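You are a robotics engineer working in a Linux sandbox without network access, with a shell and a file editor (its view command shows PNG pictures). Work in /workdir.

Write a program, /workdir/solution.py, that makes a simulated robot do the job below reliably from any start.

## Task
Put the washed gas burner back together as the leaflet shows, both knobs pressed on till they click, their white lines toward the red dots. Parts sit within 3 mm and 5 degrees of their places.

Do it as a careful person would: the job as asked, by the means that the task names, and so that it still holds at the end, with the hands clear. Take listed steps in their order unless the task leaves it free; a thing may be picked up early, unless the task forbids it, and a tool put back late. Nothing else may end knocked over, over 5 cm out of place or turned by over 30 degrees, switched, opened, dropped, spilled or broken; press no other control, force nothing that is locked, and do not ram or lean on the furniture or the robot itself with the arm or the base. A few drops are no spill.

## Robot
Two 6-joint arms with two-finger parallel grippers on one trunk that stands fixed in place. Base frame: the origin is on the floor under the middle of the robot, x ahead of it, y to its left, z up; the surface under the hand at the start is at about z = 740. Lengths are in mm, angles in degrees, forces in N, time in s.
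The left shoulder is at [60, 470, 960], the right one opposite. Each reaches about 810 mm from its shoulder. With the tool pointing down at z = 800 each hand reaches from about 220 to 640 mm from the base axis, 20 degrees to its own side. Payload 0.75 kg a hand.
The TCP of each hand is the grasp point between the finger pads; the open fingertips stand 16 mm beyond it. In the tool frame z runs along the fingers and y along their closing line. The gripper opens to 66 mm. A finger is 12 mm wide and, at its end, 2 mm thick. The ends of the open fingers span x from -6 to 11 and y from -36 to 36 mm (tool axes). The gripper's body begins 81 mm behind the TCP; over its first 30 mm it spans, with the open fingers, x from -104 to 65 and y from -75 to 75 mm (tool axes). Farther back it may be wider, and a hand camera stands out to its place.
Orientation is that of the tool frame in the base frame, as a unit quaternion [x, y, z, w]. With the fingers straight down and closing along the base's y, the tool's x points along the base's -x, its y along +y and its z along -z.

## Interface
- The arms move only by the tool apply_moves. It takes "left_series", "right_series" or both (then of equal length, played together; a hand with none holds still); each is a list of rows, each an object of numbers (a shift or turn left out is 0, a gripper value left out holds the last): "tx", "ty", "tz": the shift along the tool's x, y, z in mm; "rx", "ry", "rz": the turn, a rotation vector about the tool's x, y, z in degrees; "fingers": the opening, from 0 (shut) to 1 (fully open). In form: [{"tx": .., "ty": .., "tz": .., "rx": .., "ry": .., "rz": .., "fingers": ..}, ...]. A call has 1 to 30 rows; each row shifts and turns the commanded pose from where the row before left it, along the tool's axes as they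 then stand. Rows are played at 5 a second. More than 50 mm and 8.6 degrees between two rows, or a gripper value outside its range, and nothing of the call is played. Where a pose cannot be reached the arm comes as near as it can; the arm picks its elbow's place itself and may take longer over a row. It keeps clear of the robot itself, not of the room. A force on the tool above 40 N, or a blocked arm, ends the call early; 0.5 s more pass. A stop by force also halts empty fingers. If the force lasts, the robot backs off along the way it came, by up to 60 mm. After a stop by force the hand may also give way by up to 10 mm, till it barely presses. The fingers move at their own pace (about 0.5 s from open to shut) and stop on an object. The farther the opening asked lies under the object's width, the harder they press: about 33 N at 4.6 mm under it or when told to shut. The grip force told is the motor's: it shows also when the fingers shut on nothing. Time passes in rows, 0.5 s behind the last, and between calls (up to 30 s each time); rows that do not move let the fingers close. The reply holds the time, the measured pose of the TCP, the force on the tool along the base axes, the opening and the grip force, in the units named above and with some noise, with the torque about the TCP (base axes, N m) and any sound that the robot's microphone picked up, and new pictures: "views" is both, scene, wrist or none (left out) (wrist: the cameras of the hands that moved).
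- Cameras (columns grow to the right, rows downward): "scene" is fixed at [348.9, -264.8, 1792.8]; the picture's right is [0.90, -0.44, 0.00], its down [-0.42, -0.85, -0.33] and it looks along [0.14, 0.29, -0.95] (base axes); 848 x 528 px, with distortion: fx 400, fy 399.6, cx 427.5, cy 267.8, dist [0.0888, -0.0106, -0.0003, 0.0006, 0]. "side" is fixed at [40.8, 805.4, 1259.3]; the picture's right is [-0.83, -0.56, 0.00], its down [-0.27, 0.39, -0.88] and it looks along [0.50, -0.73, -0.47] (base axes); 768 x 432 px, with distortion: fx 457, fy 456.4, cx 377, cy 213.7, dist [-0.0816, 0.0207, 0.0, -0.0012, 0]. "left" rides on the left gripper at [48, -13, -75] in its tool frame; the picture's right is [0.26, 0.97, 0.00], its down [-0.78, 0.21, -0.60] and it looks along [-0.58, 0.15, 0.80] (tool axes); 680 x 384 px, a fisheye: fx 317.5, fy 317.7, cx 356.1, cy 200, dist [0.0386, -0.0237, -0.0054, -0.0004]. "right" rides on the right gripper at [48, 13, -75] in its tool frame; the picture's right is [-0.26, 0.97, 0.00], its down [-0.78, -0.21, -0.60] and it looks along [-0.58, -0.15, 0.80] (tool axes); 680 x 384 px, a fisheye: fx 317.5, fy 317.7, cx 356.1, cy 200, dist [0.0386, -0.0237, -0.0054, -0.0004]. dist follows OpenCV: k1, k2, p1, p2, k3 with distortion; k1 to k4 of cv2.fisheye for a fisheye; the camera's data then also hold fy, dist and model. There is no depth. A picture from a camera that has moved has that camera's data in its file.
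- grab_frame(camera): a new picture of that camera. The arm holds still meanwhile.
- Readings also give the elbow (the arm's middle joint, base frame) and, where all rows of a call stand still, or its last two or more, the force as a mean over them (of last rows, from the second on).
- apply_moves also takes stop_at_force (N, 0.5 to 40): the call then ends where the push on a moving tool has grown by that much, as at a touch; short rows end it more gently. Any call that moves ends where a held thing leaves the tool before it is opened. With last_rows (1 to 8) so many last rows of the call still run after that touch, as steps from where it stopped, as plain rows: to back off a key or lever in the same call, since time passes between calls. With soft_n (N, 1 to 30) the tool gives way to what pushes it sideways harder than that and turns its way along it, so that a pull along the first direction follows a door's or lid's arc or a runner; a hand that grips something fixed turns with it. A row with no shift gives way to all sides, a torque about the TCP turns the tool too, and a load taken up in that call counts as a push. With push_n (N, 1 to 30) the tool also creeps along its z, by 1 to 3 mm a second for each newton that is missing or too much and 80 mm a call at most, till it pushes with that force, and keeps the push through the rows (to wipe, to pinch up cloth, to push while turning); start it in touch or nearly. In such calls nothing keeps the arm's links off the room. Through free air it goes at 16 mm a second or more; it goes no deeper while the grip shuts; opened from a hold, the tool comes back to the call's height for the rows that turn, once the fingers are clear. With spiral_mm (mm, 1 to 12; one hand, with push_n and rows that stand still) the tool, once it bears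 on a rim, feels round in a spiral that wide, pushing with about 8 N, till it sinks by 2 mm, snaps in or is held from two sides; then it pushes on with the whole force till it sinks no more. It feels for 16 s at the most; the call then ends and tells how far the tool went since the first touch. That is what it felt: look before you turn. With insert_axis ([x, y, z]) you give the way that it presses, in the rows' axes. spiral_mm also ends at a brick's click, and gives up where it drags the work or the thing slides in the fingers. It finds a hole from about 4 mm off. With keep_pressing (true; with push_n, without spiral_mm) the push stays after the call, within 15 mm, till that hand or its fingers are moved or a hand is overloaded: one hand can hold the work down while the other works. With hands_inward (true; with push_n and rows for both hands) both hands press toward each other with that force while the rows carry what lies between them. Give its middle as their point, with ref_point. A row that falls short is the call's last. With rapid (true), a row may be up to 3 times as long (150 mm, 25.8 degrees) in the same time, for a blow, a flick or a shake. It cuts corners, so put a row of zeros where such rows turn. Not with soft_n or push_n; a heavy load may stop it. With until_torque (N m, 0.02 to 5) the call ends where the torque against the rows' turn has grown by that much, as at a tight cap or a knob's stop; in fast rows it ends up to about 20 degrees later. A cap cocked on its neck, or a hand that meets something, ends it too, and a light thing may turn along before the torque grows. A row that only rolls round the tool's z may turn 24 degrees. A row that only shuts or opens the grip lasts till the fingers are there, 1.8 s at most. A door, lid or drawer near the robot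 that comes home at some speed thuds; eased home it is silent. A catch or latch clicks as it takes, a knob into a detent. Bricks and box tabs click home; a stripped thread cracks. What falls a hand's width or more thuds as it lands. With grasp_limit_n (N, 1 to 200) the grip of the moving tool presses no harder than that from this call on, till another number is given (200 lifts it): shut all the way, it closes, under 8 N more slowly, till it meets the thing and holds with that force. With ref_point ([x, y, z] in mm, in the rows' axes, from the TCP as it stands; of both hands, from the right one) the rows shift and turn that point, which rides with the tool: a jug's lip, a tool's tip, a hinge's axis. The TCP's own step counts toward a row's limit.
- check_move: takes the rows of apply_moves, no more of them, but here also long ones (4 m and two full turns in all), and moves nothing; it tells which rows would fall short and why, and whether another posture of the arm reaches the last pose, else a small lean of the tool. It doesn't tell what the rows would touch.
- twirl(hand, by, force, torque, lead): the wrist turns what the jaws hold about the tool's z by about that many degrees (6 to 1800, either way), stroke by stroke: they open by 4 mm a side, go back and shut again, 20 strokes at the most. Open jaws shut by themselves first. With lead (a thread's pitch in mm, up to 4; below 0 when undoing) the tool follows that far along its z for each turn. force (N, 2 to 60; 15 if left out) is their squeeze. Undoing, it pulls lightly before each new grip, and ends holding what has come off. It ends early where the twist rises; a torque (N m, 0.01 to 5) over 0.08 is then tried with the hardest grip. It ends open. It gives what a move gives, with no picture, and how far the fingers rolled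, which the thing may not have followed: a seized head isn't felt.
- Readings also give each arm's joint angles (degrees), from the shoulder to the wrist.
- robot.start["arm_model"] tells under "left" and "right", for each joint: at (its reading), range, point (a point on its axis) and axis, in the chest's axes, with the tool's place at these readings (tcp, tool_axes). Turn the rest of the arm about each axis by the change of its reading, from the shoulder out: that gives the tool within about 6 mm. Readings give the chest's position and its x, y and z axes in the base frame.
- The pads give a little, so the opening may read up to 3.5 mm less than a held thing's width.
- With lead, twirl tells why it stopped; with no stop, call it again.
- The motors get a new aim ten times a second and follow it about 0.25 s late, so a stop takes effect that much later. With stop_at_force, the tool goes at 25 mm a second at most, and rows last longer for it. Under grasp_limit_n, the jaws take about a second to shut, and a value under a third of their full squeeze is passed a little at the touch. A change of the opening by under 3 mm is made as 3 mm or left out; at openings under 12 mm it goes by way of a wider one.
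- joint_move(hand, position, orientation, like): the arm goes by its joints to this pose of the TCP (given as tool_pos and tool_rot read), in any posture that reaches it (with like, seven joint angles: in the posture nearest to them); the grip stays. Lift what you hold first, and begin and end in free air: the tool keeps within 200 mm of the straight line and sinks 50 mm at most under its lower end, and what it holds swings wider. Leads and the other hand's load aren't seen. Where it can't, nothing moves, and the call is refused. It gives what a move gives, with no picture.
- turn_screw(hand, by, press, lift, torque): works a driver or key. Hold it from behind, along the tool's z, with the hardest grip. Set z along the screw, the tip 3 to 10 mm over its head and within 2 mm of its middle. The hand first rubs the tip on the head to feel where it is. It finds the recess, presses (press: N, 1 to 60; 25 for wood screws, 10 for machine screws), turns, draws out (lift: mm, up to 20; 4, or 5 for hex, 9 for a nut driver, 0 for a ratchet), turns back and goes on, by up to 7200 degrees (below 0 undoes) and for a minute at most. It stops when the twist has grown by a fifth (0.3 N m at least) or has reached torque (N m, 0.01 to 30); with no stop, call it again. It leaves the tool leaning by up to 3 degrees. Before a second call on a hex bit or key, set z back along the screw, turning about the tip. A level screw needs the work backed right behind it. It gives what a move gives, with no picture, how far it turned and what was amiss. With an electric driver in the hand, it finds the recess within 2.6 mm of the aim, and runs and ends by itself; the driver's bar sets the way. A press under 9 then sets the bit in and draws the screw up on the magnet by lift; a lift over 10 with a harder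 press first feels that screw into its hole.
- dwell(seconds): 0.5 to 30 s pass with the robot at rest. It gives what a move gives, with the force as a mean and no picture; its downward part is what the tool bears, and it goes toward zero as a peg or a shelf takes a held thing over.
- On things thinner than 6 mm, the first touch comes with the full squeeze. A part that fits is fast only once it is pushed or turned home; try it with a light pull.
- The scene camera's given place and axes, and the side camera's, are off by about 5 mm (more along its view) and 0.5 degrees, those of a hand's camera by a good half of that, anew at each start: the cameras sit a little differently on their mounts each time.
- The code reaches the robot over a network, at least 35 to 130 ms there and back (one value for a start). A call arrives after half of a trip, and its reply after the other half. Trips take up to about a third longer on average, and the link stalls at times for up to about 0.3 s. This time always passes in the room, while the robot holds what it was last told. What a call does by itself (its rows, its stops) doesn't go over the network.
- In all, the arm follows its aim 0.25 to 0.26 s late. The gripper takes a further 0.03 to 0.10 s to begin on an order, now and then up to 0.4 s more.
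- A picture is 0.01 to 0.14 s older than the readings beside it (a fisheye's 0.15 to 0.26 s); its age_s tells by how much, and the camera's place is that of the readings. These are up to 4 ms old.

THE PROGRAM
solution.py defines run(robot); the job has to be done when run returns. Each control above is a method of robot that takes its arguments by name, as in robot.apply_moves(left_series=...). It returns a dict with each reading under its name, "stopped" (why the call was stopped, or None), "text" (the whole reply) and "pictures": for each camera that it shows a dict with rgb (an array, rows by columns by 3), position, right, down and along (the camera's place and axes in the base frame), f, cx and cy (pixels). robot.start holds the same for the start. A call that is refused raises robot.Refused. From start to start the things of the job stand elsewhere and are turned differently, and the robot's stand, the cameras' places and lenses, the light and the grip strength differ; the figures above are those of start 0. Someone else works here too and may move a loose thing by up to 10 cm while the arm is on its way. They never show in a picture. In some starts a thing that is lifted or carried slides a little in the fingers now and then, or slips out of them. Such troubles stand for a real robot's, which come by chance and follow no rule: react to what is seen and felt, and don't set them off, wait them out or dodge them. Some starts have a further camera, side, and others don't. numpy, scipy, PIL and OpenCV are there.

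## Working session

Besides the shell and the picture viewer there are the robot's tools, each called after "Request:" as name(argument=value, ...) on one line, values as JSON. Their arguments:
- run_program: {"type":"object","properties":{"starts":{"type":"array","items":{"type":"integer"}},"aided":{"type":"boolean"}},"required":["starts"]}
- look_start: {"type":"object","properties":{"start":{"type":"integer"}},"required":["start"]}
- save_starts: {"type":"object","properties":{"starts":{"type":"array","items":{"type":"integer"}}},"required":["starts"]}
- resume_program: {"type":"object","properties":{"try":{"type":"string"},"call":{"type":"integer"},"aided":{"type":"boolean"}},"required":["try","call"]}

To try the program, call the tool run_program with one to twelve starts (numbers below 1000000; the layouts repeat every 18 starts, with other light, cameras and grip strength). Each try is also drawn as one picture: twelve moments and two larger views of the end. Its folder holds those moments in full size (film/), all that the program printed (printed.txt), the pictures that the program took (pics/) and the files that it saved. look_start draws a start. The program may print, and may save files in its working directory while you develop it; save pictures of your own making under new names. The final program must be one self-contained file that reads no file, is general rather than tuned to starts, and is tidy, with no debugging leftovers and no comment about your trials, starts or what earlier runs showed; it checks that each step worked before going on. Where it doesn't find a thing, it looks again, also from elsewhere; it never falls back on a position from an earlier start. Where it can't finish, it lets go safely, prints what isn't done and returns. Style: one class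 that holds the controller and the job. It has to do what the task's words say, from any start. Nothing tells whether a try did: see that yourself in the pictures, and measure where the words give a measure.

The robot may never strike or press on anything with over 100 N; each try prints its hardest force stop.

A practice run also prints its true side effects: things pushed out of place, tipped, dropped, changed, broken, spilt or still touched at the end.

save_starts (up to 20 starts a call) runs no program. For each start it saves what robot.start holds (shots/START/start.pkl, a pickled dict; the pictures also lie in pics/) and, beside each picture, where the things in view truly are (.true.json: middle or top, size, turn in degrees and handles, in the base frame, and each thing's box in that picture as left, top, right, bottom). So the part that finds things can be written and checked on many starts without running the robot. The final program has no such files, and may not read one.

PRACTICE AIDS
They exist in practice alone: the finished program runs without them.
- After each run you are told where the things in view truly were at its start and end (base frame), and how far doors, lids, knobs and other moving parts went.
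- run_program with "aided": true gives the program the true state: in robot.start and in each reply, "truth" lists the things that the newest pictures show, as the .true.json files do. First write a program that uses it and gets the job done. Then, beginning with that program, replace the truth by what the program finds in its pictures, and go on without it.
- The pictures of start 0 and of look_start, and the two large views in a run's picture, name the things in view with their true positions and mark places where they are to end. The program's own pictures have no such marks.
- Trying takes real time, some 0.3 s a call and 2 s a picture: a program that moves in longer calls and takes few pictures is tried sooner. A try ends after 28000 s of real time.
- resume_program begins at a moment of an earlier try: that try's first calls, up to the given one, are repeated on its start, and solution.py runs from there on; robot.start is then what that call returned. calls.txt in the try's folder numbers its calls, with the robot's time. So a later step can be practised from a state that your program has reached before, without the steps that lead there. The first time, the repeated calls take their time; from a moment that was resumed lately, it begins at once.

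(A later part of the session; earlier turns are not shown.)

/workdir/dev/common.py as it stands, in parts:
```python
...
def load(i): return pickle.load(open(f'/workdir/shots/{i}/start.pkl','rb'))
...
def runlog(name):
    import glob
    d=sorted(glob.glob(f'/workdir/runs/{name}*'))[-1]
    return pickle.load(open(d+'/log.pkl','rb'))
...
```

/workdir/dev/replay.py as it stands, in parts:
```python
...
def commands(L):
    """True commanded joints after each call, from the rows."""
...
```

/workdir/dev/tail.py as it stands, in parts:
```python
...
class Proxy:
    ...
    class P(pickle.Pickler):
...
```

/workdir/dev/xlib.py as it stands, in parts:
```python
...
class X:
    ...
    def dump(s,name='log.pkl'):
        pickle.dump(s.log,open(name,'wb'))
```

```bash
cd /workdir && dev/n 017_start0 | awk '$1>=422 && $1<=475' ; dev/n 017_start0 | awk '$1>=1003 && $1<=1060'
```

```text
 422 696 base left 0.93 131 [ 0.02 -0.43 0.03 -0.09 0.06 0.03]
 422 696 held 0.95 0.95 43 [ 0.01 0.12 -0. 0.02 -0.04 -0.01] opening 14.80
 423 697 creep [-2.44 -1.56 -8.4 ] stalled 0.00 push 2.10 dq [ 0.21 0.36 0.04 0.5 -1.29 0.1 ]
 424 698 creep [ 0.42 -1.12 -3.93] stalled 0.00 push 1.60 dq [-0.04 0.36 0.02 -0.51 0.35 -0.4 ]
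 425 699 creep [-0.72 0.32 -2.61] stalled 1.03 push 2.30 dq [-0.22 0.15 0.12 0.6 -0.8 0.2 ]
 426 700 creep [1.86 0.35 1.94] stalled 0.00 push 1.20 dq [-0. 0.42 -0.1 -0.5 0.49 -0.1 ]
 427 701 creep [-0.79 -0.86 1.3 ] stalled 0.00 push -2.40 dq [ 0.21 -0.01 0.02 0. -0.38 0.7 ]
 428 702 creep [-0.06 0.07 1.72] stalled 0.00 push -2.60 dq [-0.06 -0.06 0.25 -0.19 -0.32 -0.4 ]
 429 703 creep [ 1.86 -0.81 2.54] stalled 0.00 push -3.70 dq [-0.15 0.02 -0.1 0.49 0.69 0.1 ]
 430 704 creep [ 0.01 0.84 -0.01] stalled 0.00 push -3.70 dq [ 0. -0.16 0.03 -0.1 -0.66 -0.7 ]
 431 705 press [ 0.59 -0.82 13.97] stalled 2.48 push 0.30
 432 706 press [ 0.5 -0.56 12.29] stalled 2.97 push 1.40
 433 707 press [ 1.36 -0.87 11.48] stalled 4.75 push 4.00
 434 708 press [ 2.02 -1.44 10.83] stalled 6.78 push 7.20
 435 708 press [ 2.44 -1.74 10.46] stalled 9.22 push 8.40
 435 708 inserted 0 [ 0.58 -2.94 10.46 -0.44 -0.18 0.12] False
 437 710 base left 0.84 112 [ 0.33 -0.31 0.06 -0.05 -0.01 -0.01]
 437 710 held 0.81 0.98 55 [-0.1 1.72 0.66 3.22 -0.02 -0.01] opening 14.80
 438 711 creep [ 0.07 0.69 -8.91] stalled 0.00 push -2.50 dq [ 0.03 -0.61 1.98 -1. -2.41 1.6 ]
 439 712 creep [-1.24 -1.86 -5.95] stalled 0.00 push -3.40 dq [ 0.22 -0.24 1.21 0.01 -1.51 -0.5 ]
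 440 713 creep [ 0.31 -2.23 0.03] stalled 0.00 push -0.90 dq [-0.06 -0.04 1.41 -0.31 -1.68 1.1 ]
 441 714 creep [ 1.43 0.92 -0.95] stalled 0.00 push -0.40 dq [-0.2 -0.03 0. -0.4 -0.29 -0.4 ]
 442 715 creep [ 0.29 1.49 -1.6 ] stalled 1.92 push -0.30 dq [ 0.05 0.04 -0.1 -0.19 -0.22 0.5 ]
 443 716 creep [-0.97 -0.76 -1.03] stalled 2.66 push 2.70 dq [ 0.22 0.05 -0.04 0.08 0.16 -0.1 ]
 444 717 creep [ 0.21 -0.45 0.75] stalled 1.03 push 0.80 dq [-0.11 0.15 -0.03 0.12 0.16 0. ]
 445 718 press [-0.2 -1.16 11.85] stalled 0.44 push 2.20
 446 719 press [ 1.4 -2.32 12.39] stalled 4.25 push 2.60
 447 720 press [ 2.11 -2.98 12.37] stalled 7.22 push 4.30
 448 720 press [ 2.8 -3.8 12.18] stalled 9.94 push 6.00
 448 720 inserted 1 [-0.55 -4.7 12.18 -0.59 0.26 0.05] False
 450 722 base left 0.78 116 [ 0.35 -0.3 0.16 -0.05 -0.03 -0.01]
 450 722 held 0.91 0.91 57 [-0.07 0.14 0.06 0.32 -0.1 0. ] opening 14.80
 451 723 creep [-1.17 -0.03 -7.87] stalled 1.11 push 0.90 dq [ 0.11 -0. -0.06 0.91 0.8 -0.1 ]
 452 724 creep [-0.17 0.37 -7.82] stalled 4.03 push 1.40 dq [-0.04 -0.03 0.03 -0.11 0.13 -0.7 ]
 453 725 creep [-0.99 -0.37 -3.14] stalled 0.02 push 0.60 dq [-0.03 0.63 -0.4 0.52 0.18 0.4 ]
 454 726 creep [-0.06 1.03 -0.84] stalled 0.00 push -2.00 dq [-0.03 -0.02 0.67 -0.71 -1.02 0.2 ]
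 455 727 creep [ 0.18 -0.37 0.19] stalled 0.00 push -1.50 dq [ 0.05 -0.04 0.2 0.19 0.01 0. ]
 456 728 press [ 1.48 -0.62 13.57] stalled 2.19 push 1.50
 457 729 press [ 1.86 -0.82 12.11] stalled 3.00 push 2.00
 458 730 press [ 2.66 -1.98 12.13] stalled 6.03 push 3.80
 459 730 press [ 3.49 -2.74 12.2 ] stalled 9.14 push 6.70
 459 730 inserted 2 [ 0.68 -4.4 12.2 -0.37 0.23 0.36] False
 461 732 base left 0.76 104 [ 0.17 -0.33 0.11 -0.05 0. -0.03]
 461 732 held 1.00 1.00 57 [ 0. 0.04 0.02 0.24 -0.15 -0.01] opening 14.80
 462 733 creep [ 0.12 1.76 -7.61] stalled 2.19 push -3.90 dq [-0.04 -0.59 1.08 -0.81 -0.01 1.7 ]
 463 734 creep [ 0.96 -0.8 -6.74] stalled 3.88 push 0.90 dq [ 0.08 -0.02 -0.06 0.42 0.73 -0.5 ]
 464 735 creep [-1.31 1.4 -6.57] stalled 6.63 push 1.40 dq [ 0.08 0.16 0.08 -0.71 -1.1 0.4 ]
 465 736 creep [-0.61 -0.61 -3.29] stalled 4.71 push 0.50 dq [-0.01 0.26 -0.09 0.6 0.49 -0.4 ]
 466 737 creep [ 0.36 -0.47 0.78] stalled 1.60 push 1.20 dq [-0.03 0.38 -0.01 -0.21 0. 0.6 ]
 467 738 press [-0.84 0.27 10.2 ] stalled 0.00 push 1.50
 468 739 press [-0.32 0.41 8.78] stalled 0.88 push 2.80
 469 740 press [-0.29 0.4 8.4 ] stalled 3.30 push 4.20
 470 740 press [-0.09 0.24 4.91] stalled 1.07 push 4.20
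 471 741 press [-0.19 0.36 1.79] stalled 0.00 push 5.70
 472 742 press [-0.21 0.45 0.42] stalled 0.94 push 9.20
 473 743 press [-0.12 0.38 0.33] stalled 3.81 push 11.50
 474 744 press [ 0.73 -0.62 -0.49] stalled 5.57 push 11.90
 474 744 inserted 3 [ 0.11 -0.95 -0.49 0.69 0.32 0.11] False
1003 1452 base right 1.00 39 [ 0.03 -0.25 0.08 -0.01 -0.01 -0.04]
1003 1452 held 0.92 0.92 142 [ 0.26 0.03 -0.16 0.42 -0.15 -0.1 ] opening 19.40
1004 1453 creep [-0.7 0.7 0.22] stalled 0.00 push 0.60 dq [-0.22 0.52 -0.02 -0.79 -1.62 0.5 ]
1005 1454 creep [-1.02 -1.27 -1.22] stalled 0.00 push 0.30 dq [ 0.13 0.07 -0.09 -0.61 -0.48 -0.2 ]
1006 1455 creep [1.16 0.53 1.17] stalled 0.00 push 0.10 dq [ 0.08 0.01 -0.05 0.41 0.95 0.4 ]
1007 1456 creep [0.1 0.94 0.54] stalled 0.00 push 0.10 dq [-0.02 -0.04 0.04 -0.5 -0.06 0.3 ]
1008 1457 creep [ 0.35 -1.55 -1.5 ] stalled 0.00 push 0.90 dq [ 0.23 0.03 -0.1 -1.01 -0.41 0.5 ]
1009 1458 creep [-0.77 1.39 1.83] stalled 0.00 push -0.40 dq [-0.33 0. 0.35 0.81 0.03 -0.1 ]
1010 1459 creep [-0.25 0.17 1.39] stalled 0.00 push 0.10 dq [ 0.12 -0.01 0.1 -0.31 -0.36 -0.3 ]
1011 1461 press [ 0.53 0.41 18.99] stalled 2.96 push 0.60
1012 1461 press [ 0.51 1.49 19.37] stalled 6.54 push 1.30
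1013 1462 press [ 0.72 1.27 18.18] stalled 7.76 push 4.00
1014 1463 press [ 1.16 2.05 17.94] stalled 10.40 push 4.50
1014 1463 inserted 0 [ 0.7 -2.25 17.94 -0.16 0.06 -0.1 ] False
1016 1464 base right 0.75 40 [ 0.18 -0.15 0.26 0. -0.03 -0.04]
1016 1464 held 0.93 0.93 149 [-0.18 0.58 -0.02 0.95 0.22 -0.01] opening 19.40
1017 1466 creep [-0.27 -2.7 -6.29] stalled 5.95 push 0.00 dq [ 0.02 -0. -0.02 0. -0.72 0.1 ]
1018 1467 creep [ 0.6 -0.92 -2.11] stalled 2.67 push 0.10 dq [-0.01 0.01 0.57 -0.2 -0.12 0.3 ]
1019 1468 creep [-1.25 0.37 -1.89] stalled 4.45 push -1.20 dq [-0.2 -0.01 0.08 0.1 -0.11 -0.1 ]
1020 1469 creep [ 0.32 0.02 -1.62] stalled 5.93 push 1.10 dq [ 0.28 0.02 -0.04 -0.8 0.34 0.4 ]
1021 1470 creep [ 0.88 -0.69 -1. ] stalled 6.62 push 0.60 dq [-0.09 0.02 0.08 0.8 -0.32 -0.4 ]
1022 1471 creep [-1.36 -1.34 -2.18] stalled 9.39 push 1.60 dq [-0.15 0.04 0. -0.39 -0.59 0.6 ]
1023 1472 press [-0.29 2.09 24.96] stalled 6.56 push 0.60
1024 1472 press [-0.09 2.62 23.63] stalled 7.58 push 0.60
1025 1473 press [-0.24 3.44 21.99] stalled 8.11 push 1.10
1026 1474 press [ 0.04 3.84 19.59] stalled 7.51 push 0.80
1027 1475 press [ 0.66 4.99 20.26] stalled 11.51 push 2.40
1027 1475 inserted 1 [ 3.18 -3.55 20.26 0.12 0.22 -0.07] False
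1029 1476 base right 0.67 51 [ 0.19 -0.09 0.25 0. -0.02 -0.04]
1029 1476 held 0.92 0.92 169 [-0.02 -0.02 0.02 0.03 0.02 0.11] opening 19.40
1030 1478 creep [ 1.21 -2.63 -10.52] stalled 1.61 push -0.10 dq [-0.03 -0.78 1.4 0.2 -0.1 0.2 ]
1031 1479 creep [-0.66 1.23 -8.85] stalled 2.10 push -1.10 dq [-0.18 -0.04 0.1 -0.1 0.61 -0.3 ]
1032 1480 creep [ -0.7 -1.11 -10.34] stalled 7.33 push 0.90 dq [ 0.02 0.02 -0.01 -0.1 -0.62 0.6 ]
1033 1481 creep [-0.75 -0.66 -7.88] stalled 6.65 push -0.20 dq [ 0.11 0.34 -0.29 -0.5 0.32 -0.2 ]
1034 1482 creep [2.12 0.78 1.32] stalled 0.00 push -0.50 dq [-0.16 0.04 1.38 0.9 -1.13 0. ]
1035 1483 creep [ 0.11 0.42 -0.7 ] stalled 0.00 push -0.50 dq [-0.12 -0.04 -0.07 -0. -0.39 -0.8 ]
1036 1484 press [ 0.71 1.74 23.32] stalled 6.33 push 0.20
1037 1484 press [ 0.27 2.22 21.99] stalled 7.34 push 0.50
1038 1485 press [ 0.68 2.66 22.13] stalled 10.55 push 0.50
1038 1485 inserted 2 [ 1.29 -2.15 22.13 0.18 -0.46 0.12] False
1040 1487 base right 0.78 54 [ 0.43 -0.08 0.6 0.02 -0.07 -0.05]
1040 1487 held 0.92 0.92 168 [ 0.02 0.08 0.08 0.02 -0.02 0.09] opening 19.40
1041 1488 creep [-1.09 -0.97 -7.7 ] stalled 0.33 push 0.90 dq [ 0.08 0.02 0.16 -0.7 0.27 0.3 ]
1042 1489 creep [ 1.19 1.24 -5.23] stalled 0.00 push -0.10 dq [ 0.17 -0.03 0.04 -0. 1.04 0.2 ]
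1043 1490 creep [-1.08 -2. -8.62] stalled 8.08 push -0.40 dq [-0.11 0.01 -0.02 -0.3 -1.32 -0.1 ]
1044 1491 press [-0. 1.68 27.85] stalled 1.26 push -0.60
1045 1492 press [-0.05 1.71 27.76] stalled 4.11 push 0.30
1046 1493 press [ 0.76 3.27 29.15] stalled 9.20 push 0.70
1046 1493 inserted 3 [ 1.68 -2.65 29.15 0.03 0.1 0.42] False
1048 1494 base right 0.66 35 [ 0.2 0.07 0.32 0.02 -0.04 -0.01]
1048 1494 held 0.92 0.92 168 [ 0.03 0.15 0.1 0.22 -0.03 0.09] opening 19.40
1049 1495 creep [ 0.23 -0.41 -11.84] stalled 0.00 push -0.50 dq [-0.09 -0.65 1.48 -0.4 -0. 1.2 ]
1050 1496 creep [ 0.04 -0.05 -11.24] stalled 2.09 push 0.20 dq [-0.01 -0.03 0.2 -0.2 -0.19 -0.1 ]
1051 1497 creep [ -2.23 -1.05 -12.94] stalled 7.64 push 0.60 dq [ 0.02 0.27 -0.59 -1.1 0.09 1.5 ]
1052 1498 creep [ 0.22 -1.47 -11.51] stalled 8.50 push -0.30 dq [ 0.22 0.05 -0. 0.1 0.31 -0.4 ]
1053 1499 press [ 0.38 -1.2 30.35] stalled 0.66 push 0.40
1054 1500 press [ 0.4 -0.99 30.55] stalled 3.97 push 1.00
1055 1501 press [ 0.97 -0.18 30.46] stalled 6.83 push 1.40
1056 1502 press [ 1.39 1.02 30.5 ] stalled 9.88 push 2.00
1056 1502 inserted 4 [-0.39 -1.57 30.5 0.35 0.01 -0.04] False
1058 1503 base right 0.77 35 [ 0.09 -0.21 0.02 -0.01 -0.01 -0.02]
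1058 1503 held 0.92 0.92 169 [ 0.01 0.05 -0.02 -0.05 0.01 0.08] opening 19.40
1059 1504 creep [ 0.71 -0.95 -10.44] stalled 0.00 push -0.20 dq [ 0.35 0.04 0.24 -0.6 0.42 0.5 ]
1060 1505 creep [-1.34 -0.27 -9.53] stalled 1.64 push 1.10 dq [-0.34 0.04 0.16 0.7 -0.55 -0.3 ]
```

```bash
cd /workdir && for r in 017_start0 017_start5 015_start0 015_start2 015_start5 015_start7 015_start9 015_start12; do echo $r $(ls runs/$r/pics | grep -c png) $(wc -l < runs/$r/calls.txt) $(stat -c %y runs/$r/solution.py runs/$r/notes.txt | cut -c12-19) $(tail -1 runs/$r/calls.txt); done; ls -l --time-style=full-iso runs/017_start0/pics | sed -n '2,8p;100,104p;200,203p' ; ls -l --time-style=full-iso runs/017_start5/pics | sed -n '2,12p;100,104p;200,203p'; nproc
```

```text
017_start0 128 1116 20:14:38 20:53:10 1116 1581.5 s grab_frame
017_start5 245 869 20:14:37 21:13:14 869 2784.6 s grab_frame
015_start0 66 335 19:20:19 19:32:14 335 606.7 s apply_moves
015_start2 79 450 19:20:48 19:41:09 450 881.1 s apply_moves
015_start5 21 55 19:20:21 19:23:13 55 175.3 s grab_frame
015_start7 43 194 19:20:18 19:27:36 194 371.7 s apply_moves
015_start9 31 117 19:20:47 19:25:29 117 259.0 s apply_moves
015_start12 76 400 19:20:21 19:38:20 400 781.7 s apply_moves
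-rw-r--r-- 1 agent agent    272 1970-01-01 00:00:00.000000000 +0000 000_left.json
-rw-r--r-- 1 agent agent 340999 1970-01-01 00:00:00.000000000 +0000 000_left.png
-rw-r--r-- 1 agent agent    276 1970-01-01 00:00:00.000000000 +0000 000_right.json
-rw-r--r-- 1 agent agent 304708 1970-01-01 00:00:00.000000000 +0000 000_right.png
-rw-r--r-- 1 agent agent    275 1970-01-01 00:00:00.000000000 +0000 000_scene.json
-rw-r--r-- 1 agent agent 724418 1970-01-01 00:00:00.000000000 +0000 000_scene.png
-rw-r--r-- 1 agent agent    271 1970-01-01 00:00:00.000000000 +0000 000_side.json
-rw-r--r-- 1 agent agent    276 1970-01-01 00:00:00.000000000 +0000 131_left.json
-rw-r--r-- 1 agent agent 310750 1970-01-01 00:00:00.000000000 +0000 131_left.png
-rw-r--r-- 1 agent agent    274 1970-01-01 00:00:00.000000000 +0000 135_left.json
-rw-r--r-- 1 agent agent 315133 1970-01-01 00:00:00.000000000 +0000 135_left.png
-rw-r--r-- 1 agent agent    277 1970-01-01 00:00:00.000000000 +0000 139_left.json
-rw-r--r-- 1 agent agent    273 1970-01-01 00:00:00.000000000 +0000 669_right.json
-rw-r--r-- 1 agent agent 305975 1970-01-01 00:00:00.000000000 +0000 669_right.png
-rw-r--r-- 1 agent agent    275 1970-01-01 00:00:00.000000000 +0000 671_right.json
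-rw-r--r-- 1 agent agent 275917 1970-01-01 00:00:00.000000000 +0000 671_right.png
-rw-r--r-- 1 agent agent    272 1970-01-01 00:00:00.000000000 +0000 000_left.json
-rw-r--r-- 1 agent agent 352917 1970-01-01 00:00:00.000000000 +0000 000_left.png
-rw-r--r-- 1 agent agent    276 1970-01-01 00:00:00.000000000 +0000 000_right.json
-rw-r--r-- 1 agent agent 404002 1970-01-01 00:00:00.000000000 +0000 000_right.png
-rw-r--r-- 1 agent agent    272 1970-01-01 00:00:00.000000000 +0000 000_scene.json
-rw-r--r-- 1 agent agent 572568 1970-01-01 00:00:00.000000000 +0000 000_scene.png
-rw-r--r-- 1 agent agent    271 1970-01-01 00:00:00.000000000 +0000 000_side.json
-rw-r--r-- 1 agent agent 411625 1970-01-01 00:00:00.000000000 +0000 000_side.png
-rw-r--r-- 1 agent agent    272 1970-01-01 00:00:00.000000000 +0000 007_scene.json
-rw-r--r-- 1 agent agent 566669 1970-01-01 00:00:00.000000000 +0000 007_scene.png
-rw-r--r-- 1 agent agent    274 1970-01-01 00:00:00.000000000 +0000 011_right.json
-rw-r--r-- 1 agent agent    273 1970-01-01 00:00:00.000000000 +0000 318_left.json
-rw-r--r-- 1 agent agent 343270 1970-01-01 00:00:00.000000000 +0000 318_left.png
-rw-r--r-- 1 agent agent    275 1970-01-01 00:00:00.000000000 +0000 325_right.json
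-rw-r--r-- 1 agent agent 397532 1970-01-01 00:00:00.000000000 +0000 325_right.png
-rw-r--r-- 1 agent agent    273 1970-01-01 00:00:00.000000000 +0000 332_left.json
-rw-r--r-- 1 agent agent    278 1970-01-01 00:00:00.000000000 +0000 479_right.json
-rw-r--r-- 1 agent agent 399116 1970-01-01 00:00:00.000000000 +0000 479_right.png
-rw-r--r-- 1 agent agent    278 1970-01-01 00:00:00.000000000 +0000 481_right.json
-rw-r--r-- 1 agent agent 393351 1970-01-01 00:00:00.000000000 +0000 481_right.png
2
```

```bash
cd /workdir && cat dev/replay.py dev/common.py | head -150; cat dev/x; ls dev/lib.py; head -20 dev/lib.py
```

```text
from lib import *
import lib
def rlog(name):
    L=runlog(name)
    return L
def thawpics(r):
    r=dict(r); r['pictures']={c:{k:(cv2.imdecode(v,cv2.IMREAD_UNCHANGED) if k=='rgb' and v.ndim<3 else v) for k,v in p.items()} for c,p in (r.get('pictures') or {}).items()}
    return r
class Done(Exception): pass
class Mock:
    class Refused(Exception): pass
    def __init__(s,L,n=0,stop=None):
        s.L=L; s.n=n; s.start=thawpics(L[0][2]); s.stop=stop or len(L)-1; s.sent=[]
    def __getattr__(s,name):
        def call(**kw):
            if s.n>=s.stop: raise Done('end of log')
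            s.n+=1; n,k,r=s.L[s.n]
            if n!=name: raise Done(f'diverged at {s.n}: {name} vs {n}')
            if 'refused' in r: raise s.Refused(r['refused'])
            return thawpics(r)
        return call
KINDS = dict(BOWL=BOWL, TUBE=TUBE, HEAD=HEAD, RING=RING, CROWN=CROWN, CAP=CAP, PRONG=PRONG, KNOB=KNOB)
def thaw(b):
    import io
    class U(pickle.Unpickler):
        def persistent_load(s, n): return KINDS[n]
    return U(io.BytesIO(b)).load()
def rundir(name): return sorted(glob.glob(f'/workdir/runs/{name}*'))[-1]
def job(name,check=None,stop=None,verbose=True):
    L=runlog(name); M=Mock(L,stop=stop)
    lib.say=(lambda *a: print(M.n,*[('%.2f'%x if isinstance(x,float) else x) for x in a])) if verbose else (lambda *a:None)
    lib.checkpoint=lambda *a:None
    if check is None: return BurnerJob(M),M
    n,b=pickle.load(open(rundir(name)+'/check.pkl','rb'))[check]
    J=BurnerJob.__new__(BurnerJob); J.__dict__.update(thaw(b)); J.robot=M; M.n=n
    return J,M
def commands(L):
    """True commanded joints after each call, from the rows."""
    cmd={h:None for h in SHOULDERS}; out=[]
    rd=lambda r,h: np.array(r[h+'_joint angles'])[[0,1,3,4,5,6]]*JOINT_SIGNS[h]
    for h in cmd: cmd[h]=forward(h,rd(L[0][2],h))
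    for i,(n,k,r) in enumerate(L):
        if 'refused' in r: continue
        if n=='joint_move':
            T=shift(k['position']); T[:3,:3]=Rotation.from_quat(k['orientation']).as_matrix(); cmd[k['hand']]=T
            out.append((i,k['hand'],backward(k['hand'],T)[None],rd(r,k['hand']),r))
        if n=='apply_moves':
            for h in cmd:
                if h+'_series' in k:
                    Q=[backward(h,cmd[h])]
                    for row in k[h+'_series']:
                        cmd[h]=cmd[h]@twist([row.get(a,0) for a in ROW]); Q.append(backward(h,cmd[h]))
                    out.append((i,h,np.array(Q),rd(r,h),r))
    return out
FITS=[]
_fit=lib.fit
def spy(M):
    def f(picture,shape,expected,cov,start=None,others=(),reaches=(5,3,2,1.5),**k):
        r=_fit(picture,shape,expected,cov,start,others,reaches,**k); FITS.append((M.n,picture,shape,expected,r)); return r
    lib.fit=f
def sheet(calls,z=1,crop=None,cols=2,name='f',gamma=0.7,expected=True):
    ims=[]
    for n in calls:
        F=[f for f in FITS if f[0]==n]
        if not F: continue
        im=show(F[0][1],[f[4] for f in F],z,gamma)
        if expected:
            for f in F: overlay(im,f[1],f[2],f[3],z,(255,255,0))
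        if crop: im=im[crop[1]*z:crop[3]*z,crop[0]*z:crop[2]*z].copy()
        cv2.putText(im,str(n),(4,14),0,0.5,(255,255,255),1); ims.append(im)
    save(name,tile(ims,cols))
def resumed(name,stop=None,verbose=True):
    """Job as it stood at the start of a resumed try."""
    import re,base64,zlib
    src=open(rundir(name)+'/solution.py').read(); L=runlog(name)
    m=re.search(r"b64decode\(b'([^']*)'",src)
    if not m:
        J,M=job(name,stop=stop,verbose=verbose); spy(M); return J,M
    n=int(re.search(r'robot.n = (\d+)',src).group(1)); L=[L[0]]*n+L
    M=Mock(L,n,stop)
    lib.say=(lambda *a: print(M.n,*[('%.2f'%x if isinstance(x,float) else x) for x in a])) if verbose else (lambda *a:None)
    lib.checkpoint=lambda *a:None
    J=BurnerJob.__new__(BurnerJob); J.__dict__.update(thaw(zlib.decompress(base64.b64decode(m.group(1))))); J.robot=M; spy(M)
    return J,M
def play(f,*a):
    try: f(*a)
    except (Done,Setback) as e: print('ended:',repr(e))
def replay_body(run,stop=None):
    import re
    J,M=resumed(run,stop)
    src=open(rundir(run)+'/solution.py').read()
    body=src[src.index('job.robot = robot; robot.n'):].split('\n',1)[1]
    import textwrap
    g=dict(vars(lib)); g.update(job=J,robot=M,say=lib.say,checkpoint=lambda *a:None)
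    play(exec,textwrap.dedent(body),g)
    return J,M
def fromcheck(run,check,stop,verbose=False):
    J,M=job(run,check,stop=stop,verbose=verbose); spy(M)
    play(J.assemble,check+1 if isinstance(check,int) else 0)
    return J,M
import pickle, json, numpy as np, cv2
from PIL import Image
def load(i): return pickle.load(open(f'/workdir/shots/{i}/start.pkl','rb'))
def truth(i,cam='scene'): return json.load(open(f'/workdir/shots/{i}/pics/000_{cam}.true.json'))['things']
def save(name,img): Image.fromarray(np.ascontiguousarray(img).astype(np.uint8)).save(f'/workdir/v/{name}.png')
def tile(ims,cols):
    h=max(i.shape[0] for i in ims); w=max(i.shape[1] for i in ims)
    rows=(len(ims)+cols-1)//cols
    out=np.zeros((rows*h,cols*w,3),np.uint8)
    for k,i in enumerate(ims):
        if i.ndim==2: i=np.dstack([i]*3)
        out[k//cols*h:k//cols*h+i.shape[0],k%cols*w:k%cols*w+i.shape[1]]=i
    return out
def runlog(name):
    import glob
    d=sorted(glob.glob(f'/workdir/runs/{name}*'))[-1]
    return pickle.load(open(d+'/log.pkl','rb'))
def pics(L):
    out=[]
    for i,(n,k,r) in enumerate(L):
        for c,p in (r.get('pictures') or {}).items(): out.append((i,c,p))
    return out
def camT(p):
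    R=np.array([p['right'],p['down'],p['along']],float).T
    u,_,v=np.linalg.svd(R); T=np.eye(4); T[:3,:3]=u@v; T[:3,3]=p['position']; return T
def proj_c(p,X):
    X=np.asarray(X,float); d=p['dist']
    x,y,z=X[...,0],X[...,1],X[...,2]
    if p['model']=='fisheye':
        r=np.hypot(x,y)+1e-9; t=np.arctan2(r,z); t2=t*t
        s=t*(1+t2*(d[0]+t2*(d[1]+t2*(d[2]+t2*d[3]))))/r
        u,v=x*s,y*s
    else:
        x=x/z;y=y/z;r2=x*x+y*y; k=1+r2*(d[0]+r2*(d[1]+r2*d[4]))
        u=x*k+2*d[2]*x*y+d[3]*(r2+2*x*x); v=y*k+d[2]*(r2+2*y*y)+2*d[3]*x*y
    return np.stack([p['cx']+p['f']*u,p['cy']+p['fy']*v],-1)
def proj(p,X,T=None):
    if T is None: T=camT(p)
    return proj_c(p,(np.asarray(X,float)-T[:3,3])@T[:3,:3])
def rays_c(p,uv):
    uv=np.asarray(uv,float); d=p['dist']
    a=np.stack([(uv[...,0]-p['cx'])/p['f'],(uv[...,1]-p['cy'])/p['fy']],-1)
    rd=np.linalg.norm(a,axis=-1)+1e-9; t=rd.copy()
    for _ in range(20):
        t2=t*t; t=rd/(1+t2*(d[0]+t2*(d[1]+t2*(d[2]+t2*d[3]))))
    return np.concatenate([a*(np.sin(t)/rd)[...,None],np.cos(t)[...,None]],-1)
def rect(p,O,ex,ey,nx,ny,T=None):
    g=np.asarray(O,float)+np.arange(nx)[None,:,None]*np.asarray(ex,float)+np.arange(ny)[:,None,None]*np.asarray(ey,float)
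    uv=proj(p,g,T).astype(np.float32)
    return cv2.remap(p['rgb'],uv[...,0],uv[...,1],cv2.INTER_CUBIC)
#!/bin/bash
cd /workdir/dev; { echo "from replay import *"; cat; } > /workdir/dev/_x.py; python _x.py "$@"
dev/lib.py
import sys,pickle,glob,time,json,os
import numpy as np,cv2
from PIL import Image
np.set_printoptions(precision=2,suppress=True,linewidth=190)
say=lambda *a: None
exec(''.join(open(f).read() for f in sorted(glob.glob('/workdir/src/[a-d]_*.py'))))
from common import load,truth,save,tile,runlog,pics
def reading(L,i):
    while 'left_tool_pos' not in L[i][2]: i-=1
    return L[i][2]
def toolpose(r,h):
    T=shift(r[h+'_tool_pos']); T[:3,:3]=Rotation.from_quat(r[h+'_tool_rot']).as_matrix(); return T
def show(pic,fits=(),z=1,gamma=0.7,mask=True):
    im=(255*np.clip(pic.rgb/255.,0,1)**gamma).astype(np.uint8)
    if mask: im[cv2.Canny(pic.free*255,50,100)>0]=(0,128,255)
    im=cv2.resize(im,None,fx=z,fy=z,interpolation=cv2.INTER_CUBIC)
    for f in fits:
        if f.count:
            for u,g in zip(f.uv,f.good):
                x,y=np.round((u+0.5)*z-0.5).astype(int); cv2.circle(im,(int(x),int(y)),0 if z<3 else 1,(0,255,0) if g else (255,0,255),-1)
```

```bash
cd /workdir && cp -r src src_v6 && sed 's#/workdir/src/#/workdir/src_v6/#' dev/lib.py > dev/lib_v6.py && dev/x <<'E'
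L=runlog('017_start0')
C=commands(L)
pickle.dump([(i,h,Q,q,{k:v for k,v in r.items() if k not in('pictures','truth','text')}) for i,h,Q,q,r in C],open('cmd17_0.pkl','wb'))
for i,h,Q,q,r in C:
    if 420<=i<=436 or 1002<=i<=1060:
        print(i,h[0],len(Q)-1,'dcmd',Q[-1]-Q[0],'lag',Q[-1]-q, 'q',q.round(0) if len(Q)>4 else '')
E
```

```text
421 l 28 dcmd [-48.    -6.65   0.47  22.01 -27.88 -98.48] lag [ 0.08 -0.52  0.2   0.03 -0.65 -0.03] q [-36.  42.  65.  -9.  49.  14.]
423 l 2 dcmd [ 0.29  0.41 -0.3   0.29 -0.98 -0.08] lag [ 0.17 -0.41 -0.1  -0.18 -0.33 -0.21] q 
424 l 2 dcmd [-0.39  0.26  0.04 -0.42  0.33 -0.32] lag [-0.22 -0.54 -0.16 -0.1  -0.4  -0.13] q 
425 l 2 dcmd [-0.12  0.34  0.02  0.34 -0.69  0.41] lag [-0.15 -0.3  -0.24 -0.36 -0.29  0.08] q 
426 l 2 dcmd [ 0.28  0.23 -0.3  -0.43  0.3  -0.08] lag [ 0.13 -0.47 -0.44 -0.29 -0.49  0.1 ] q 
427 l 2 dcmd [ 0.09 -1.58  0.3   0.26 -0.47  0.32] lag [ 0.02 -2.05 -0.14 -0.03 -0.56 -0.28] q 
428 l 2 dcmd [-0.3  -0.13  0.02 -0.24  0.3  -0.44] lag [-0.17 -2.18 -0.42 -0.07  0.04 -0.32] q 
429 l 2 dcmd [-0.03 -0.18 -0.3   0.3   0.32  0.19] lag [-0.11 -2.36 -0.62 -0.27 -0.34 -0.23] q 
430 l 2 dcmd [ 0.31 -0.16  0.3  -0.37 -0.65 -0.31] lag [ 0.21 -2.43 -0.32 -0.54 -0.29  0.15] q 
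431 l 2 dcmd [0.05 1.72 0.03 0.08 0.1  0.5 ] lag [ 0.26 -0.71 -0.29 -0.56  0.01  0.25] q 
432 l 1 dcmd [-0.    0.22  0.19 -0.05 -0.41  0.07] lag [ 0.26 -0.59 -0.09 -0.61 -0.4   0.31] q 
433 l 1 dcmd [ 0.    0.22  0.19 -0.05 -0.41  0.07] lag [ 0.26 -0.57  0.1  -0.66 -0.51  0.38] q 
434 l 1 dcmd [ 0.    0.22  0.19 -0.05 -0.41  0.07] lag [ 0.26 -0.35  0.09 -0.6  -0.32  0.44] q 
435 l 1 dcmd [ 0.    0.22  0.19 -0.05 -0.41  0.07] lag [ 0.26 -0.13  0.08 -0.55 -0.33  0.41] q 
436 l 4 dcmd [-0.   -3.33 -1.66  0.42  2.3  -0.59] lag [ 0.16 -2.46 -0.49 -0.33 -0.33  0.42] q [-36.  42.  65.  -9.  48.  14.]
1002 r 30 dcmd [ 18.4   33.19 -28.25 -87.84 -33.83  17.89] lag [ 0.01 -0.63 -1.13 -0.61 -0.55  0.35] q [ 58.  56.  47. -19.  27.  33.]
1004 r 2 dcmd [-0.35  0.5   0.3  -0.81 -1.68  0.21] lag [-0.04 -0.63 -0.83 -0.62 -0.63  0.06] q 
1005 r 2 dcmd [ 0.37 -0.72 -0.02 -0.44 -0.03  0.12] lag [ 0.13 -1.45 -0.75 -0.46 -0.16  0.38] q 
1006 r 2 dcmd [0.05 0.07 0.3  0.08 0.77 0.56] lag [ 0.18 -1.38 -0.45 -0.78 -0.39  0.54] q 
1007 r 2 dcmd [-0.09  0.01 -0.05 -0.56 -0.52  0.08] lag [ 0.09 -1.37 -0.5  -0.84 -0.81  0.31] q 
1008 r 2 dcmd [ 0.13 -0.04  0.04 -0.21 -0.28  0.08] lag [-0.07 -1.4  -0.36 -0.05 -0.68 -0.11] q 
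1009 r 2 dcmd [-0.32  0.03  0.3   0.39  0.51  0.11] lag [ 0.01 -1.37 -0.36 -0.46 -0.18  0.1 ] q 
1010 r 2 dcmd [ 0.36 -0.82 -0.3  -0.42 -0.34 -0.04] lag [ 0.17 -2.19 -0.86 -0.58 -0.22  0.36] q 
1011 r 2 dcmd [-0.11  1.71 -0.3  -0.04 -0.2   0.5 ] lag [ 0.06 -0.58 -0.96 -0.12 -0.41  0.05] q 
1012 r 1 dcmd [ 0.    0.23  0.13 -0.3  -0.33  0.33] lag [ 0.06 -0.45 -0.72 -0.32 -0.55  0.18] q 
1013 r 1 dcmd [ 0.    0.23  0.13 -0.3  -0.33  0.34] lag [ 0.06 -0.32 -0.59 -0.42 -0.78  0.42] q 
1014 r 1 dcmd [ 0.    0.23  0.13 -0.3  -0.33  0.34] lag [-0.04 -0.18 -0.46 -0.22 -0.81  0.26] q 
1015 r 4 dcmd [ 0.   -2.98 -1.64  1.15  2.35 -1.41] lag [-0.04 -2.37 -2.    0.13  0.34 -0.36] q [ 58.  56.  47. -21.  26.  35.]
1017 r 2 dcmd [-0.07  0.72  1.4  -0.34 -1.22  0.41] lag [-0.12 -1.65 -0.6  -0.21 -0.18 -0.05] q 
1018 r 2 dcmd [-0.11 -1.04  1.04 -0.21 -0.42  0.16] lag [-0.22 -2.69 -0.16 -0.22 -0.49 -0.19] q 
1019 r 2 dcmd [-0.05  1.61 -0.3  -0.13  0.1  -0.08] lag [-0.08 -1.08 -0.56 -0.45 -0.29 -0.17] q 
1020 r 2 dcmd [ 0.35  0.15  0.08 -0.31  0.23  0.21] lag [-0.03 -0.93 -0.38  0.03 -0.36 -0.35] q 
1021 r 2 dcmd [-0.3   0.16 -0.04  0.3  -0.4   0.12] lag [-0.23 -0.77 -0.52 -0.46 -0.46  0.17] q 
1022 r 2 dcmd [-0.06  0.09 -0.3  -0.34 -0.04  0.23] lag [-0.09 -0.78 -0.82 -0.4   0.1  -0.21] q 
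1023 r 2 dcmd [ 0.45 -0.04 -0.91  0.24  0.76 -0.29] lag [ 0.06 -0.82 -1.13 -0.15 -0.14 -0.4 ] q 
1024 r 1 dcmd [-0.    0.22  0.15 -0.31 -0.34  0.34] lag [-0.04 -0.8  -0.68 -0.16 -0.48 -0.05] q 
1025 r 1 dcmd [ 0.    0.22  0.15 -0.31 -0.33  0.35] lag [-0.04 -0.87 -0.53 -0.27 -0.51 -0.01] q 
1026 r 1 dcmd [ 0.    0.23  0.14 -0.31 -0.33  0.35] lag [-0.04 -0.94 -0.4  -0.28 -0.54  0.14] q 
1027 r 1 dcmd [ 0.    0.23  0.13 -0.32 -0.33  0.35] lag [-0.04 -0.71 -0.17 -0.2  -0.47  0.1 ] q 
1028 r 4 dcmd [ 0.   -2.46 -2.41  1.51  2.06 -1.77] lag [-0.04 -2.67 -1.27 -0.19 -0.11 -0.07] q [ 58.  56.  45. -22.  26.  35.]
1030 r 2 dcmd [-0.18 -0.87  2.42  0.06 -0.3   0.24] lag [-0.22 -2.75 -0.25 -0.33 -0.31 -0.04] q 
1031 r 2 dcmd [-0.13  1.6  -0.3  -0.2   0.57 -0.35] lag [-0.15 -1.15 -0.65 -0.43 -0.34 -0.09] q 
1032 r 2 dcmd [ 0.25  0.32 -0.3   0.23 -0.65  0.25] lag [ 0.1  -0.83 -0.95 -0.1  -0.39 -0.44] q 
1033 r 2 dcmd [ 0.05  0.18 -0.01 -0.03  0.5  -0.44] lag [ 0.05 -1.05 -0.66  0.37 -0.19 -0.68] q 
1034 r 2 dcmd [-0.33 -1.65  1.6   0.28 -1.13  0.4 ] lag [-0.08 -2.7  -0.46 -0.24 -0.22 -0.27] q 
1035 r 2 dcmd [-0.09  0.72 -0.3  -0.65 -0.61  0.07] lag [-0.08 -1.88 -0.66 -0.89 -0.43  0.6 ] q 
1036 r 2 dcmd [ 0.11  0.99 -0.07 -0.2  -0.34  0.68] lag [ 0.03 -0.99 -0.53 -0.69 -0.37  0.28] q 
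1037 r 1 dcmd [ 0.    0.23  0.14 -0.31 -0.33  0.35] lag [ 0.03 -0.76 -0.69 -1.01 -0.21  0.63] q 
1038 r 1 dcmd [ 0.    0.23  0.13 -0.32 -0.33  0.35] lag [ 0.03 -0.53 -0.66 -0.92 -0.24  0.48] q 
1039 r 4 dcmd [ 0.   -2.81 -0.86  1.17  1.05 -0.97] lag [ 0.03 -2.94 -0.72 -0.45 -0.39  0.21] q [ 58.  56.  47. -21.  25.  35.]
1041 r 2 dcmd [ 0.23  1.51  0.3  -0.42  0.89 -0.13] lag [ 0.16 -1.43 -0.62 -0.17  0.19 -0.22] q 
1042 r 2 dcmd [ 0.08  0.16 -0.3  -0.03  0.36  0.03] lag [ 0.04 -1.27 -0.92 -0.19 -0.45 -0.39] q 
1043 r 2 dcmd [-0.31  0.41  0.04 -0.19 -1.06  0.04] lag [-0.17 -0.86 -0.88 -0.09 -0.2  -0.25] q 
1044 r 2 dcmd [ 0.25 -0.3  -0.02  0.19  0.44 -0.09] lag [ 0.07 -1.16 -0.9  -0.5   0.03  0.47] q 
1045 r 1 dcmd [ 0.    0.22  0.15 -0.31 -0.34  0.35] lag [ 0.07 -0.94 -0.74 -0.82 -0.31  0.72] q 
1046 r 1 dcmd [ 0.    0.22  0.15 -0.31 -0.34  0.35] lag [ 0.07 -0.82 -0.59 -0.83 -0.15  0.77] q 
1047 r 3 dcmd [ 0.   -2.07 -0.78  1.03 -0.08 -1.58] lag [ 0.07 -2.69 -0.57 -0.8  -0.63  0.58] q 
1049 r 2 dcmd [-0.33 -0.59  1.83 -0.27  0.35  0.83] lag [-0.16 -2.68 -0.24 -0.66 -0.28  0.22] q 
1050 r 2 dcmd [ 0.11  1.71 -0.3  -0.36 -0.28  0.26] lag [-0.05 -0.97 -0.74 -0.82 -0.36  0.58] q 
1051 r 2 dcmd [-0.01  0.28 -0.3  -0.25 -0.15  0.59] lag [-0.05 -0.89 -0.44  0.02 -0.61 -0.33] q 
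1052 r 2 dcmd [ 0.32  0.11  0.3   0.08  0.65 -0.35] lag [ 0.06 -0.89 -0.14  0.   -0.26 -0.28] q 
1053 r 2 dcmd [-0.25 -0.17 -0.39 -0.47  0.22  0.55] lag [ 0.01 -0.96 -0.63 -1.16 -0.44  1.07] q 
1054 r 1 dcmd [-0.    0.22  0.16 -0.31 -0.34  0.35] lag [ 0.01 -0.74 -0.47 -1.47 -0.79  1.32] q 
1055 r 1 dcmd [ 0.    0.22  0.16 -0.31 -0.34  0.35] lag [ 0.01 -0.63 -0.31 -1.49 -0.73  1.37] q 
1056 r 1 dcmd [-0.    0.22  0.16 -0.32 -0.34  0.36] lag [ 0.01 -0.51 -0.15 -1.41 -0.67  1.23] q 
1057 r 3 dcmd [-0.   -2.21 -0.74  1.    0.49 -1.28] lag [ 0.01 -2.72 -0.39 -0.7  -0.79  0.25] q 
1059 r 2 dcmd [ 0.28  1.52  0.3   0.07  0.76 -0.03] lag [-0.1  -1.2  -0.29 -0.03 -0.42 -0.28] q 
1060 r 2 dcmd [-0.34  0.24 -0.3   0.28 -0.26  0.05] lag [-0.04 -0.96 -0.79 -0.45 -0.18  0.07] q 
```

```bash
cd /workdir && grep -n "like" runs/00*/solution.py runs/01[0-6]*/solution.py | grep -v 'alike\|likel\|those like' | cut -c1-220 | sort -u -t: -k3 | head -20; sed -n '/^def main/,$p' runs/016_start0/solution.py | head -70; tail -50 runs/016_start0/solution.py | cut -c1-200
```

```text
runs/015_start0/solution.py:776:                                          orientation=spin.tolist(), like=arm.angles)
runs/009_start0/solution.py:1276:        T = forward(arm.name, q); like = np.insert(q * JOINT_SIGNS[arm.name], 2, 0)
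runs/009_start0/solution.py:1277:        r = robot.joint_move(hand=arm.name, position=T[:3, 3].tolist(), orientation=Rotation.from_matrix(T[:3, :3]).as_quat().tolist(), like=like.tolist())
runs/005_start0/solution.py:390:    covered = np.zeros_like(picture.free)
def main(robot):
    J = BurnerJob(robot); J.state[24:] = 545, 70, PLATE, 0
    arm = J.arms[1]
    plain = J._play
    mode = [0]
    def play(arm, commands, opening=None, rest=1, **o):
        if mode[0] and len(commands):
            commands = list(commands)
            last = commands[-1]
            for k in range(mode[0]):
                commands += [last + (0, 0, 0, 0, 0, 1.5), last]
            rest = 0
        return plain(arm, commands, opening, rest, **o)
    J._play = play
    rng = np.random.default_rng(1)
    for q in ([2, 46, 51, 37, 72, 88], [20, 42, 54, 6, 24, -2], [10, 20, 90, 5, 60, 10]):
        home = forward('right', np.array(q, float))
        J._follow(arm, np.linspace(arm.joints, q, 8)[1:])
        for m in (0, 1, 2):
            mode[0] = m; out = []
            for k in range(10):
                goal = shift(rng.uniform(-1, 1, 3) * (3, 3, 8)) @ home
                J._move(arm, goal)
                out.append((J._tool(arm) - goal)[:3, 3])
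            out = np.array(out)
            print(q, m, 'rms', np.sqrt((out ** 2).mean(0)), 'z', out[:, 2])
        mode[0] = 0

        def persistent_id(s, o):
            for n, k in KINDS.items():
                if o is k: return n
    f = io.BytesIO(); P(f).dump(d); return f.getvalue()
def thaw(b):
    import io
    class U(pickle.Unpickler):
        def persistent_load(s, n): return KINDS[n]
    return U(io.BytesIO(b)).load()
plain_run = run
main = plain_run
def run(robot):
    global PROXY
    PROXY = Proxy(robot)
    try:
        main(PROXY)
    except Exception:
        say(traceback.format_exc()); print(traceback.format_exc()[-700:])
    finally:
        pickle.dump(PROXY.log, open('log.pkl', 'wb')); pickle.dump(CHECK, open('check.pkl', 'wb'))
        open('notes.txt', 'w').write('\n'.join(NOTES) + '\n')

def main(robot):
    J = BurnerJob(robot); J.state[24:] = 545, 70, PLATE, 0
    arm = J.arms[1]
    plain = J._play
    mode = [0]
    def play(arm, commands, opening=None, rest=1, **o):
        if mode[0] and len(commands):
            commands = list(commands)
            last = commands[-1]
            for k in range(mode[0]):
                commands += [last + (0, 0, 0, 0, 0, 1.5), last]
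            rest = 0
        return plain(arm, commands, opening, rest, **o)
    J._play = play
    rng = np.random.default_rng(1)
    for q in ([2, 46, 51, 37, 72, 88], [20, 42, 54, 6, 24, -2], [10, 20, 90, 5, 60, 10]):
        home = forward('right', np.array(q, float))
        J._follow(arm, np.linspace(arm.joints, q, 8)[1:])
        for m in (0, 1, 2):
            mode[0] = m; out = []
            for k in range(10):
                goal = shift(rng.uniform(-1, 1, 3) * (3, 3, 8)) @ home
                J._move(arm, goal)
                out.append((J._tool(arm) - goal)[:3, 3])
            out = np.array(out)
            print(q, m, 'rms', np.sqrt((out ** 2).mean(0)), 'z', out[:, 2])
        mode[0] = 0
```

```bash
cd /workdir && dev/x <<'E'
r=load(0); print(r['arm_model']['right'])
L=runlog('017_start5')
C=commands(L)
pickle.dump([(i,h,Q,q,{k:v for k,v in r.items() if k not in('pictures','truth','text')}) for i,h,Q,q,r in C],open('cmd17_5.pkl','wb'))
E
cat > dev/t_ik.py <<'E'
from lib import *
import itertools
C=[c for c in pickle.load(open('cmd17_0.pkl','rb')) if c[1]=='right' and c[0]>540]
def rot(ax,a):
    c,s=np.cos(a),np.sin(a)
    return np.array([[c,-s,0],[s,c,0],[0,0,1]]) if ax==2 else np.array([[c,0,s],[0,1,0],[-s,0,c]])
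def fk7(q):
    R=np.eye(3); p=np.zeros(3); A=[];P=[]
    for ax,a,off in ((2,q[0],(0,0,0)),(1,q[1],(0,0,0)),(2,0,(0,0,0)),(1,q[2],(.05955,0,.3)),(2,q[3],(0,0,.3)),(1,q[4],(0,0,0)),(2,q[5],(0,0,0))):
        p=p+R@off; A.append(R[:,ax]); P.append(p); R=R@rot(ax,a)
    p=p+R[:,2]*.1998
    A=np.array(A);P=np.array(P)
    return p,R,np.vstack([np.cross(A,p-P).T,A.T])
def lg(R):
    return 0.5*np.array([R[2,1]-R[1,2],R[0,2]-R[2,0],R[1,0]-R[0,1]])
TG=[]
for i,h,Q,q,r in C:
    Qs=np.radians(Q); t=[]
    if len(Q)==1: TG.append(None); continue
    for a,b in list(zip(Qs,Qs[1:]))[-6:]:
        if np.abs(a-b).max()>1e-9: t.append([fk7((a+b)/2)[:2],fk7(b)[:2]])
    TG.append((t,Qs[-7] if len(Q)>7 else None))
def sim(lam,w,tp,tr,dummy,sub,first=0):
    qa=np.radians(C[0][2][0]); out=[]
    W=np.array([1,1,1,w,w,w])
    for (i,h,Q,q,r),tg in zip(C,TG):
        if tg is None: qa=np.radians(Q[0]); out.append(np.full(6,np.nan)); continue
        if tg[1] is not None: qa=tg[1]
        for pair in tg[0]:
            for pt,Rt in pair[2-sub:]:
                for it in range(40):
                    p,R,J=fk7(qa); e=np.r_[pt-p,lg(Rt@R.T)]
                    if it>=first and np.linalg.norm(e[:3])<tp and np.linalg.norm(e[3:])<tr: break
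                    J=J*W[:,None]
                    if not dummy: J[:,2]=0
                    d=J.T@np.linalg.solve(J@J.T+lam**2*np.eye(6),W*e)
                    qa=qa+np.delete(d,2)
        out.append(np.degrees(qa)-q)
    return np.array(out)
small=np.array([len(c[2])in(2,3) for c in C]); free=np.array([c[4]['right_contact_force'][2]<2.5 for c in C])
pair=small[1:]&small[:-1]&free[1:]&free[:-1]
def score(o):
    d=np.diff(o,axis=0)[pair]
    return np.nanmedian(np.abs(d),0)*1.48/1.414
if __name__=='__main__':
    print('exact',score(np.array([c[2][-1]-c[3] for c in C])),pair.sum())
    for lam,w,dummy,sub in itertools.product((0.02,0.05,0.1),(0.1,0.3,1),(0,1),(1,2)):
        print(lam,w,dummy,sub,score(sim(lam,w,1e-3,0.01,dummy,sub)),flush=True)
E
cd dev && time python t_ik.py
```

```text
{'at': [53.23, 22.55, 0.0, 64.71, 0.05, 93.77, 52.92], 'range': [[-175.0, 175.0], [-104.0, 70.0], [0.0, 0.0], [2.0, 178.0], [-175.0, 175.0], [-105.0, 126.0], [-175.0, 175.0]], 'point': [[60.0, -470.0, -48.1], [60.0, -470.0, 0.0], [60.0, -470.0, 0.0], [161.8, -333.8, 254.2], [281.4, -173.8, 263.8], [341.2, -93.8, 268.6], [340.0, -95.2, 163.9]], 'axis': [[0.0, 0.0, 1.0], [-0.801, 0.5987, 0.0], [0.0, 0.0, 0.0], [-0.801, 0.5987, 0.0], [0.598, 0.8001, 0.0479], [-0.801, 0.5986, 0.0009], [-0.0114, -0.0138, -0.9998]], 'slides': [False, False, False, False, False, False, False], 'tcp': [339.0, -96.5, 68.9], 'tool_axes': [[-0.9999, -0.0045, 0.0107], [-0.0046, 0.9999, -0.0138], [-0.0106, -0.0138, -0.9998]]}
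exact [0.07 0.18 0.21 0.12 0.21 0.23] 243
0.02 0.1 0 1 [0.07 0.2  0.22 0.13 0.2  0.22]
0.02 0.1 0 2 [0.07 0.2  0.22 0.12 0.21 0.21]
0.02 0.1 1 1 [0.07 0.2  0.22 0.14 0.21 0.21]
0.02 0.1 1 2 [0.07 0.2  0.22 0.14 0.21 0.22]
0.02 0.3 0 1 [0.07 0.19 0.21 0.12 0.21 0.22]
0.02 0.3 0 2 [0.07 0.19 0.21 0.12 0.21 0.22]
0.02 0.3 1 1 [0.08 0.19 0.22 0.12 0.21 0.21]
0.02 0.3 1 2 [0.08 0.19 0.21 0.12 0.21 0.22]
0.02 1 0 1 [0.07 0.19 0.21 0.12 0.21 0.22]
0.02 1 0 2 [0.07 0.18 0.21 0.12 0.21 0.23]
0.02 1 1 1 [0.08 0.19 0.21 0.12 0.21 0.21]
0.02 1 1 2 [0.08 0.18 0.21 0.12 0.21 0.22]
0.05 0.1 0 1 [0.07 0.21 0.19 0.13 0.21 0.25]
0.05 0.1 0 2 [0.07 0.2  0.2  0.13 0.2  0.23]
0.05 0.1 1 1 [0.08 0.21 0.19 0.14 0.21 0.24]
0.05 0.1 1 2 [0.08 0.2  0.21 0.15 0.2  0.23]
0.05 0.3 0 1 [0.07 0.2  0.19 0.12 0.21 0.23]
0.05 0.3 0 2 [0.07 0.2  0.2  0.12 0.21 0.22]
0.05 0.3 1 1 [0.07 0.2  0.21 0.13 0.21 0.22]
0.05 0.3 1 2 [0.07 0.2  0.21 0.13 0.21 0.21]
0.05 1 0 1 [0.07 0.2  0.2  0.13 0.21 0.22]
0.05 1 0 2 [0.07 0.2  0.21 0.12 0.21 0.22]
0.05 1 1 1 [0.07 0.2  0.22 0.13 0.21 0.21]
0.05 1 1 2 [0.07 0.2  0.22 0.13 0.21 0.21]
0.1 0.1 0 1 [0.08 0.21 0.19 0.17 0.22 0.26]
0.1 0.1 0 2 [0.07 0.21 0.18 0.16 0.22 0.26]
0.1 0.1 1 1 [0.08 0.21 0.17 0.17 0.22 0.26]
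0.1 0.1 1 2 [0.07 0.2  0.17 0.16 0.21 0.26]
0.1 0.3 0 1 [0.07 0.21 0.19 0.13 0.21 0.23]
0.1 0.3 0 2 [0.07 0.21 0.2  0.13 0.21 0.23]
0.1 0.3 1 1 [0.08 0.2  0.21 0.14 0.21 0.22]
0.1 0.3 1 2 [0.08 0.2  0.21 0.13 0.21 0.22]
0.1 1 0 1 [0.07 0.21 0.2  0.12 0.22 0.22]
0.1 1 0 2 [0.07 0.21 0.21 0.12 0.21 0.22]
0.1 1 1 1 [0.07 0.2  0.2  0.14 0.21 0.21]
0.1 1 1 2 [0.07 0.2  0.21 0.13 0.21 0.21]
real	0m9.732s
user	0m9.914s
sys	0m0.020s
```

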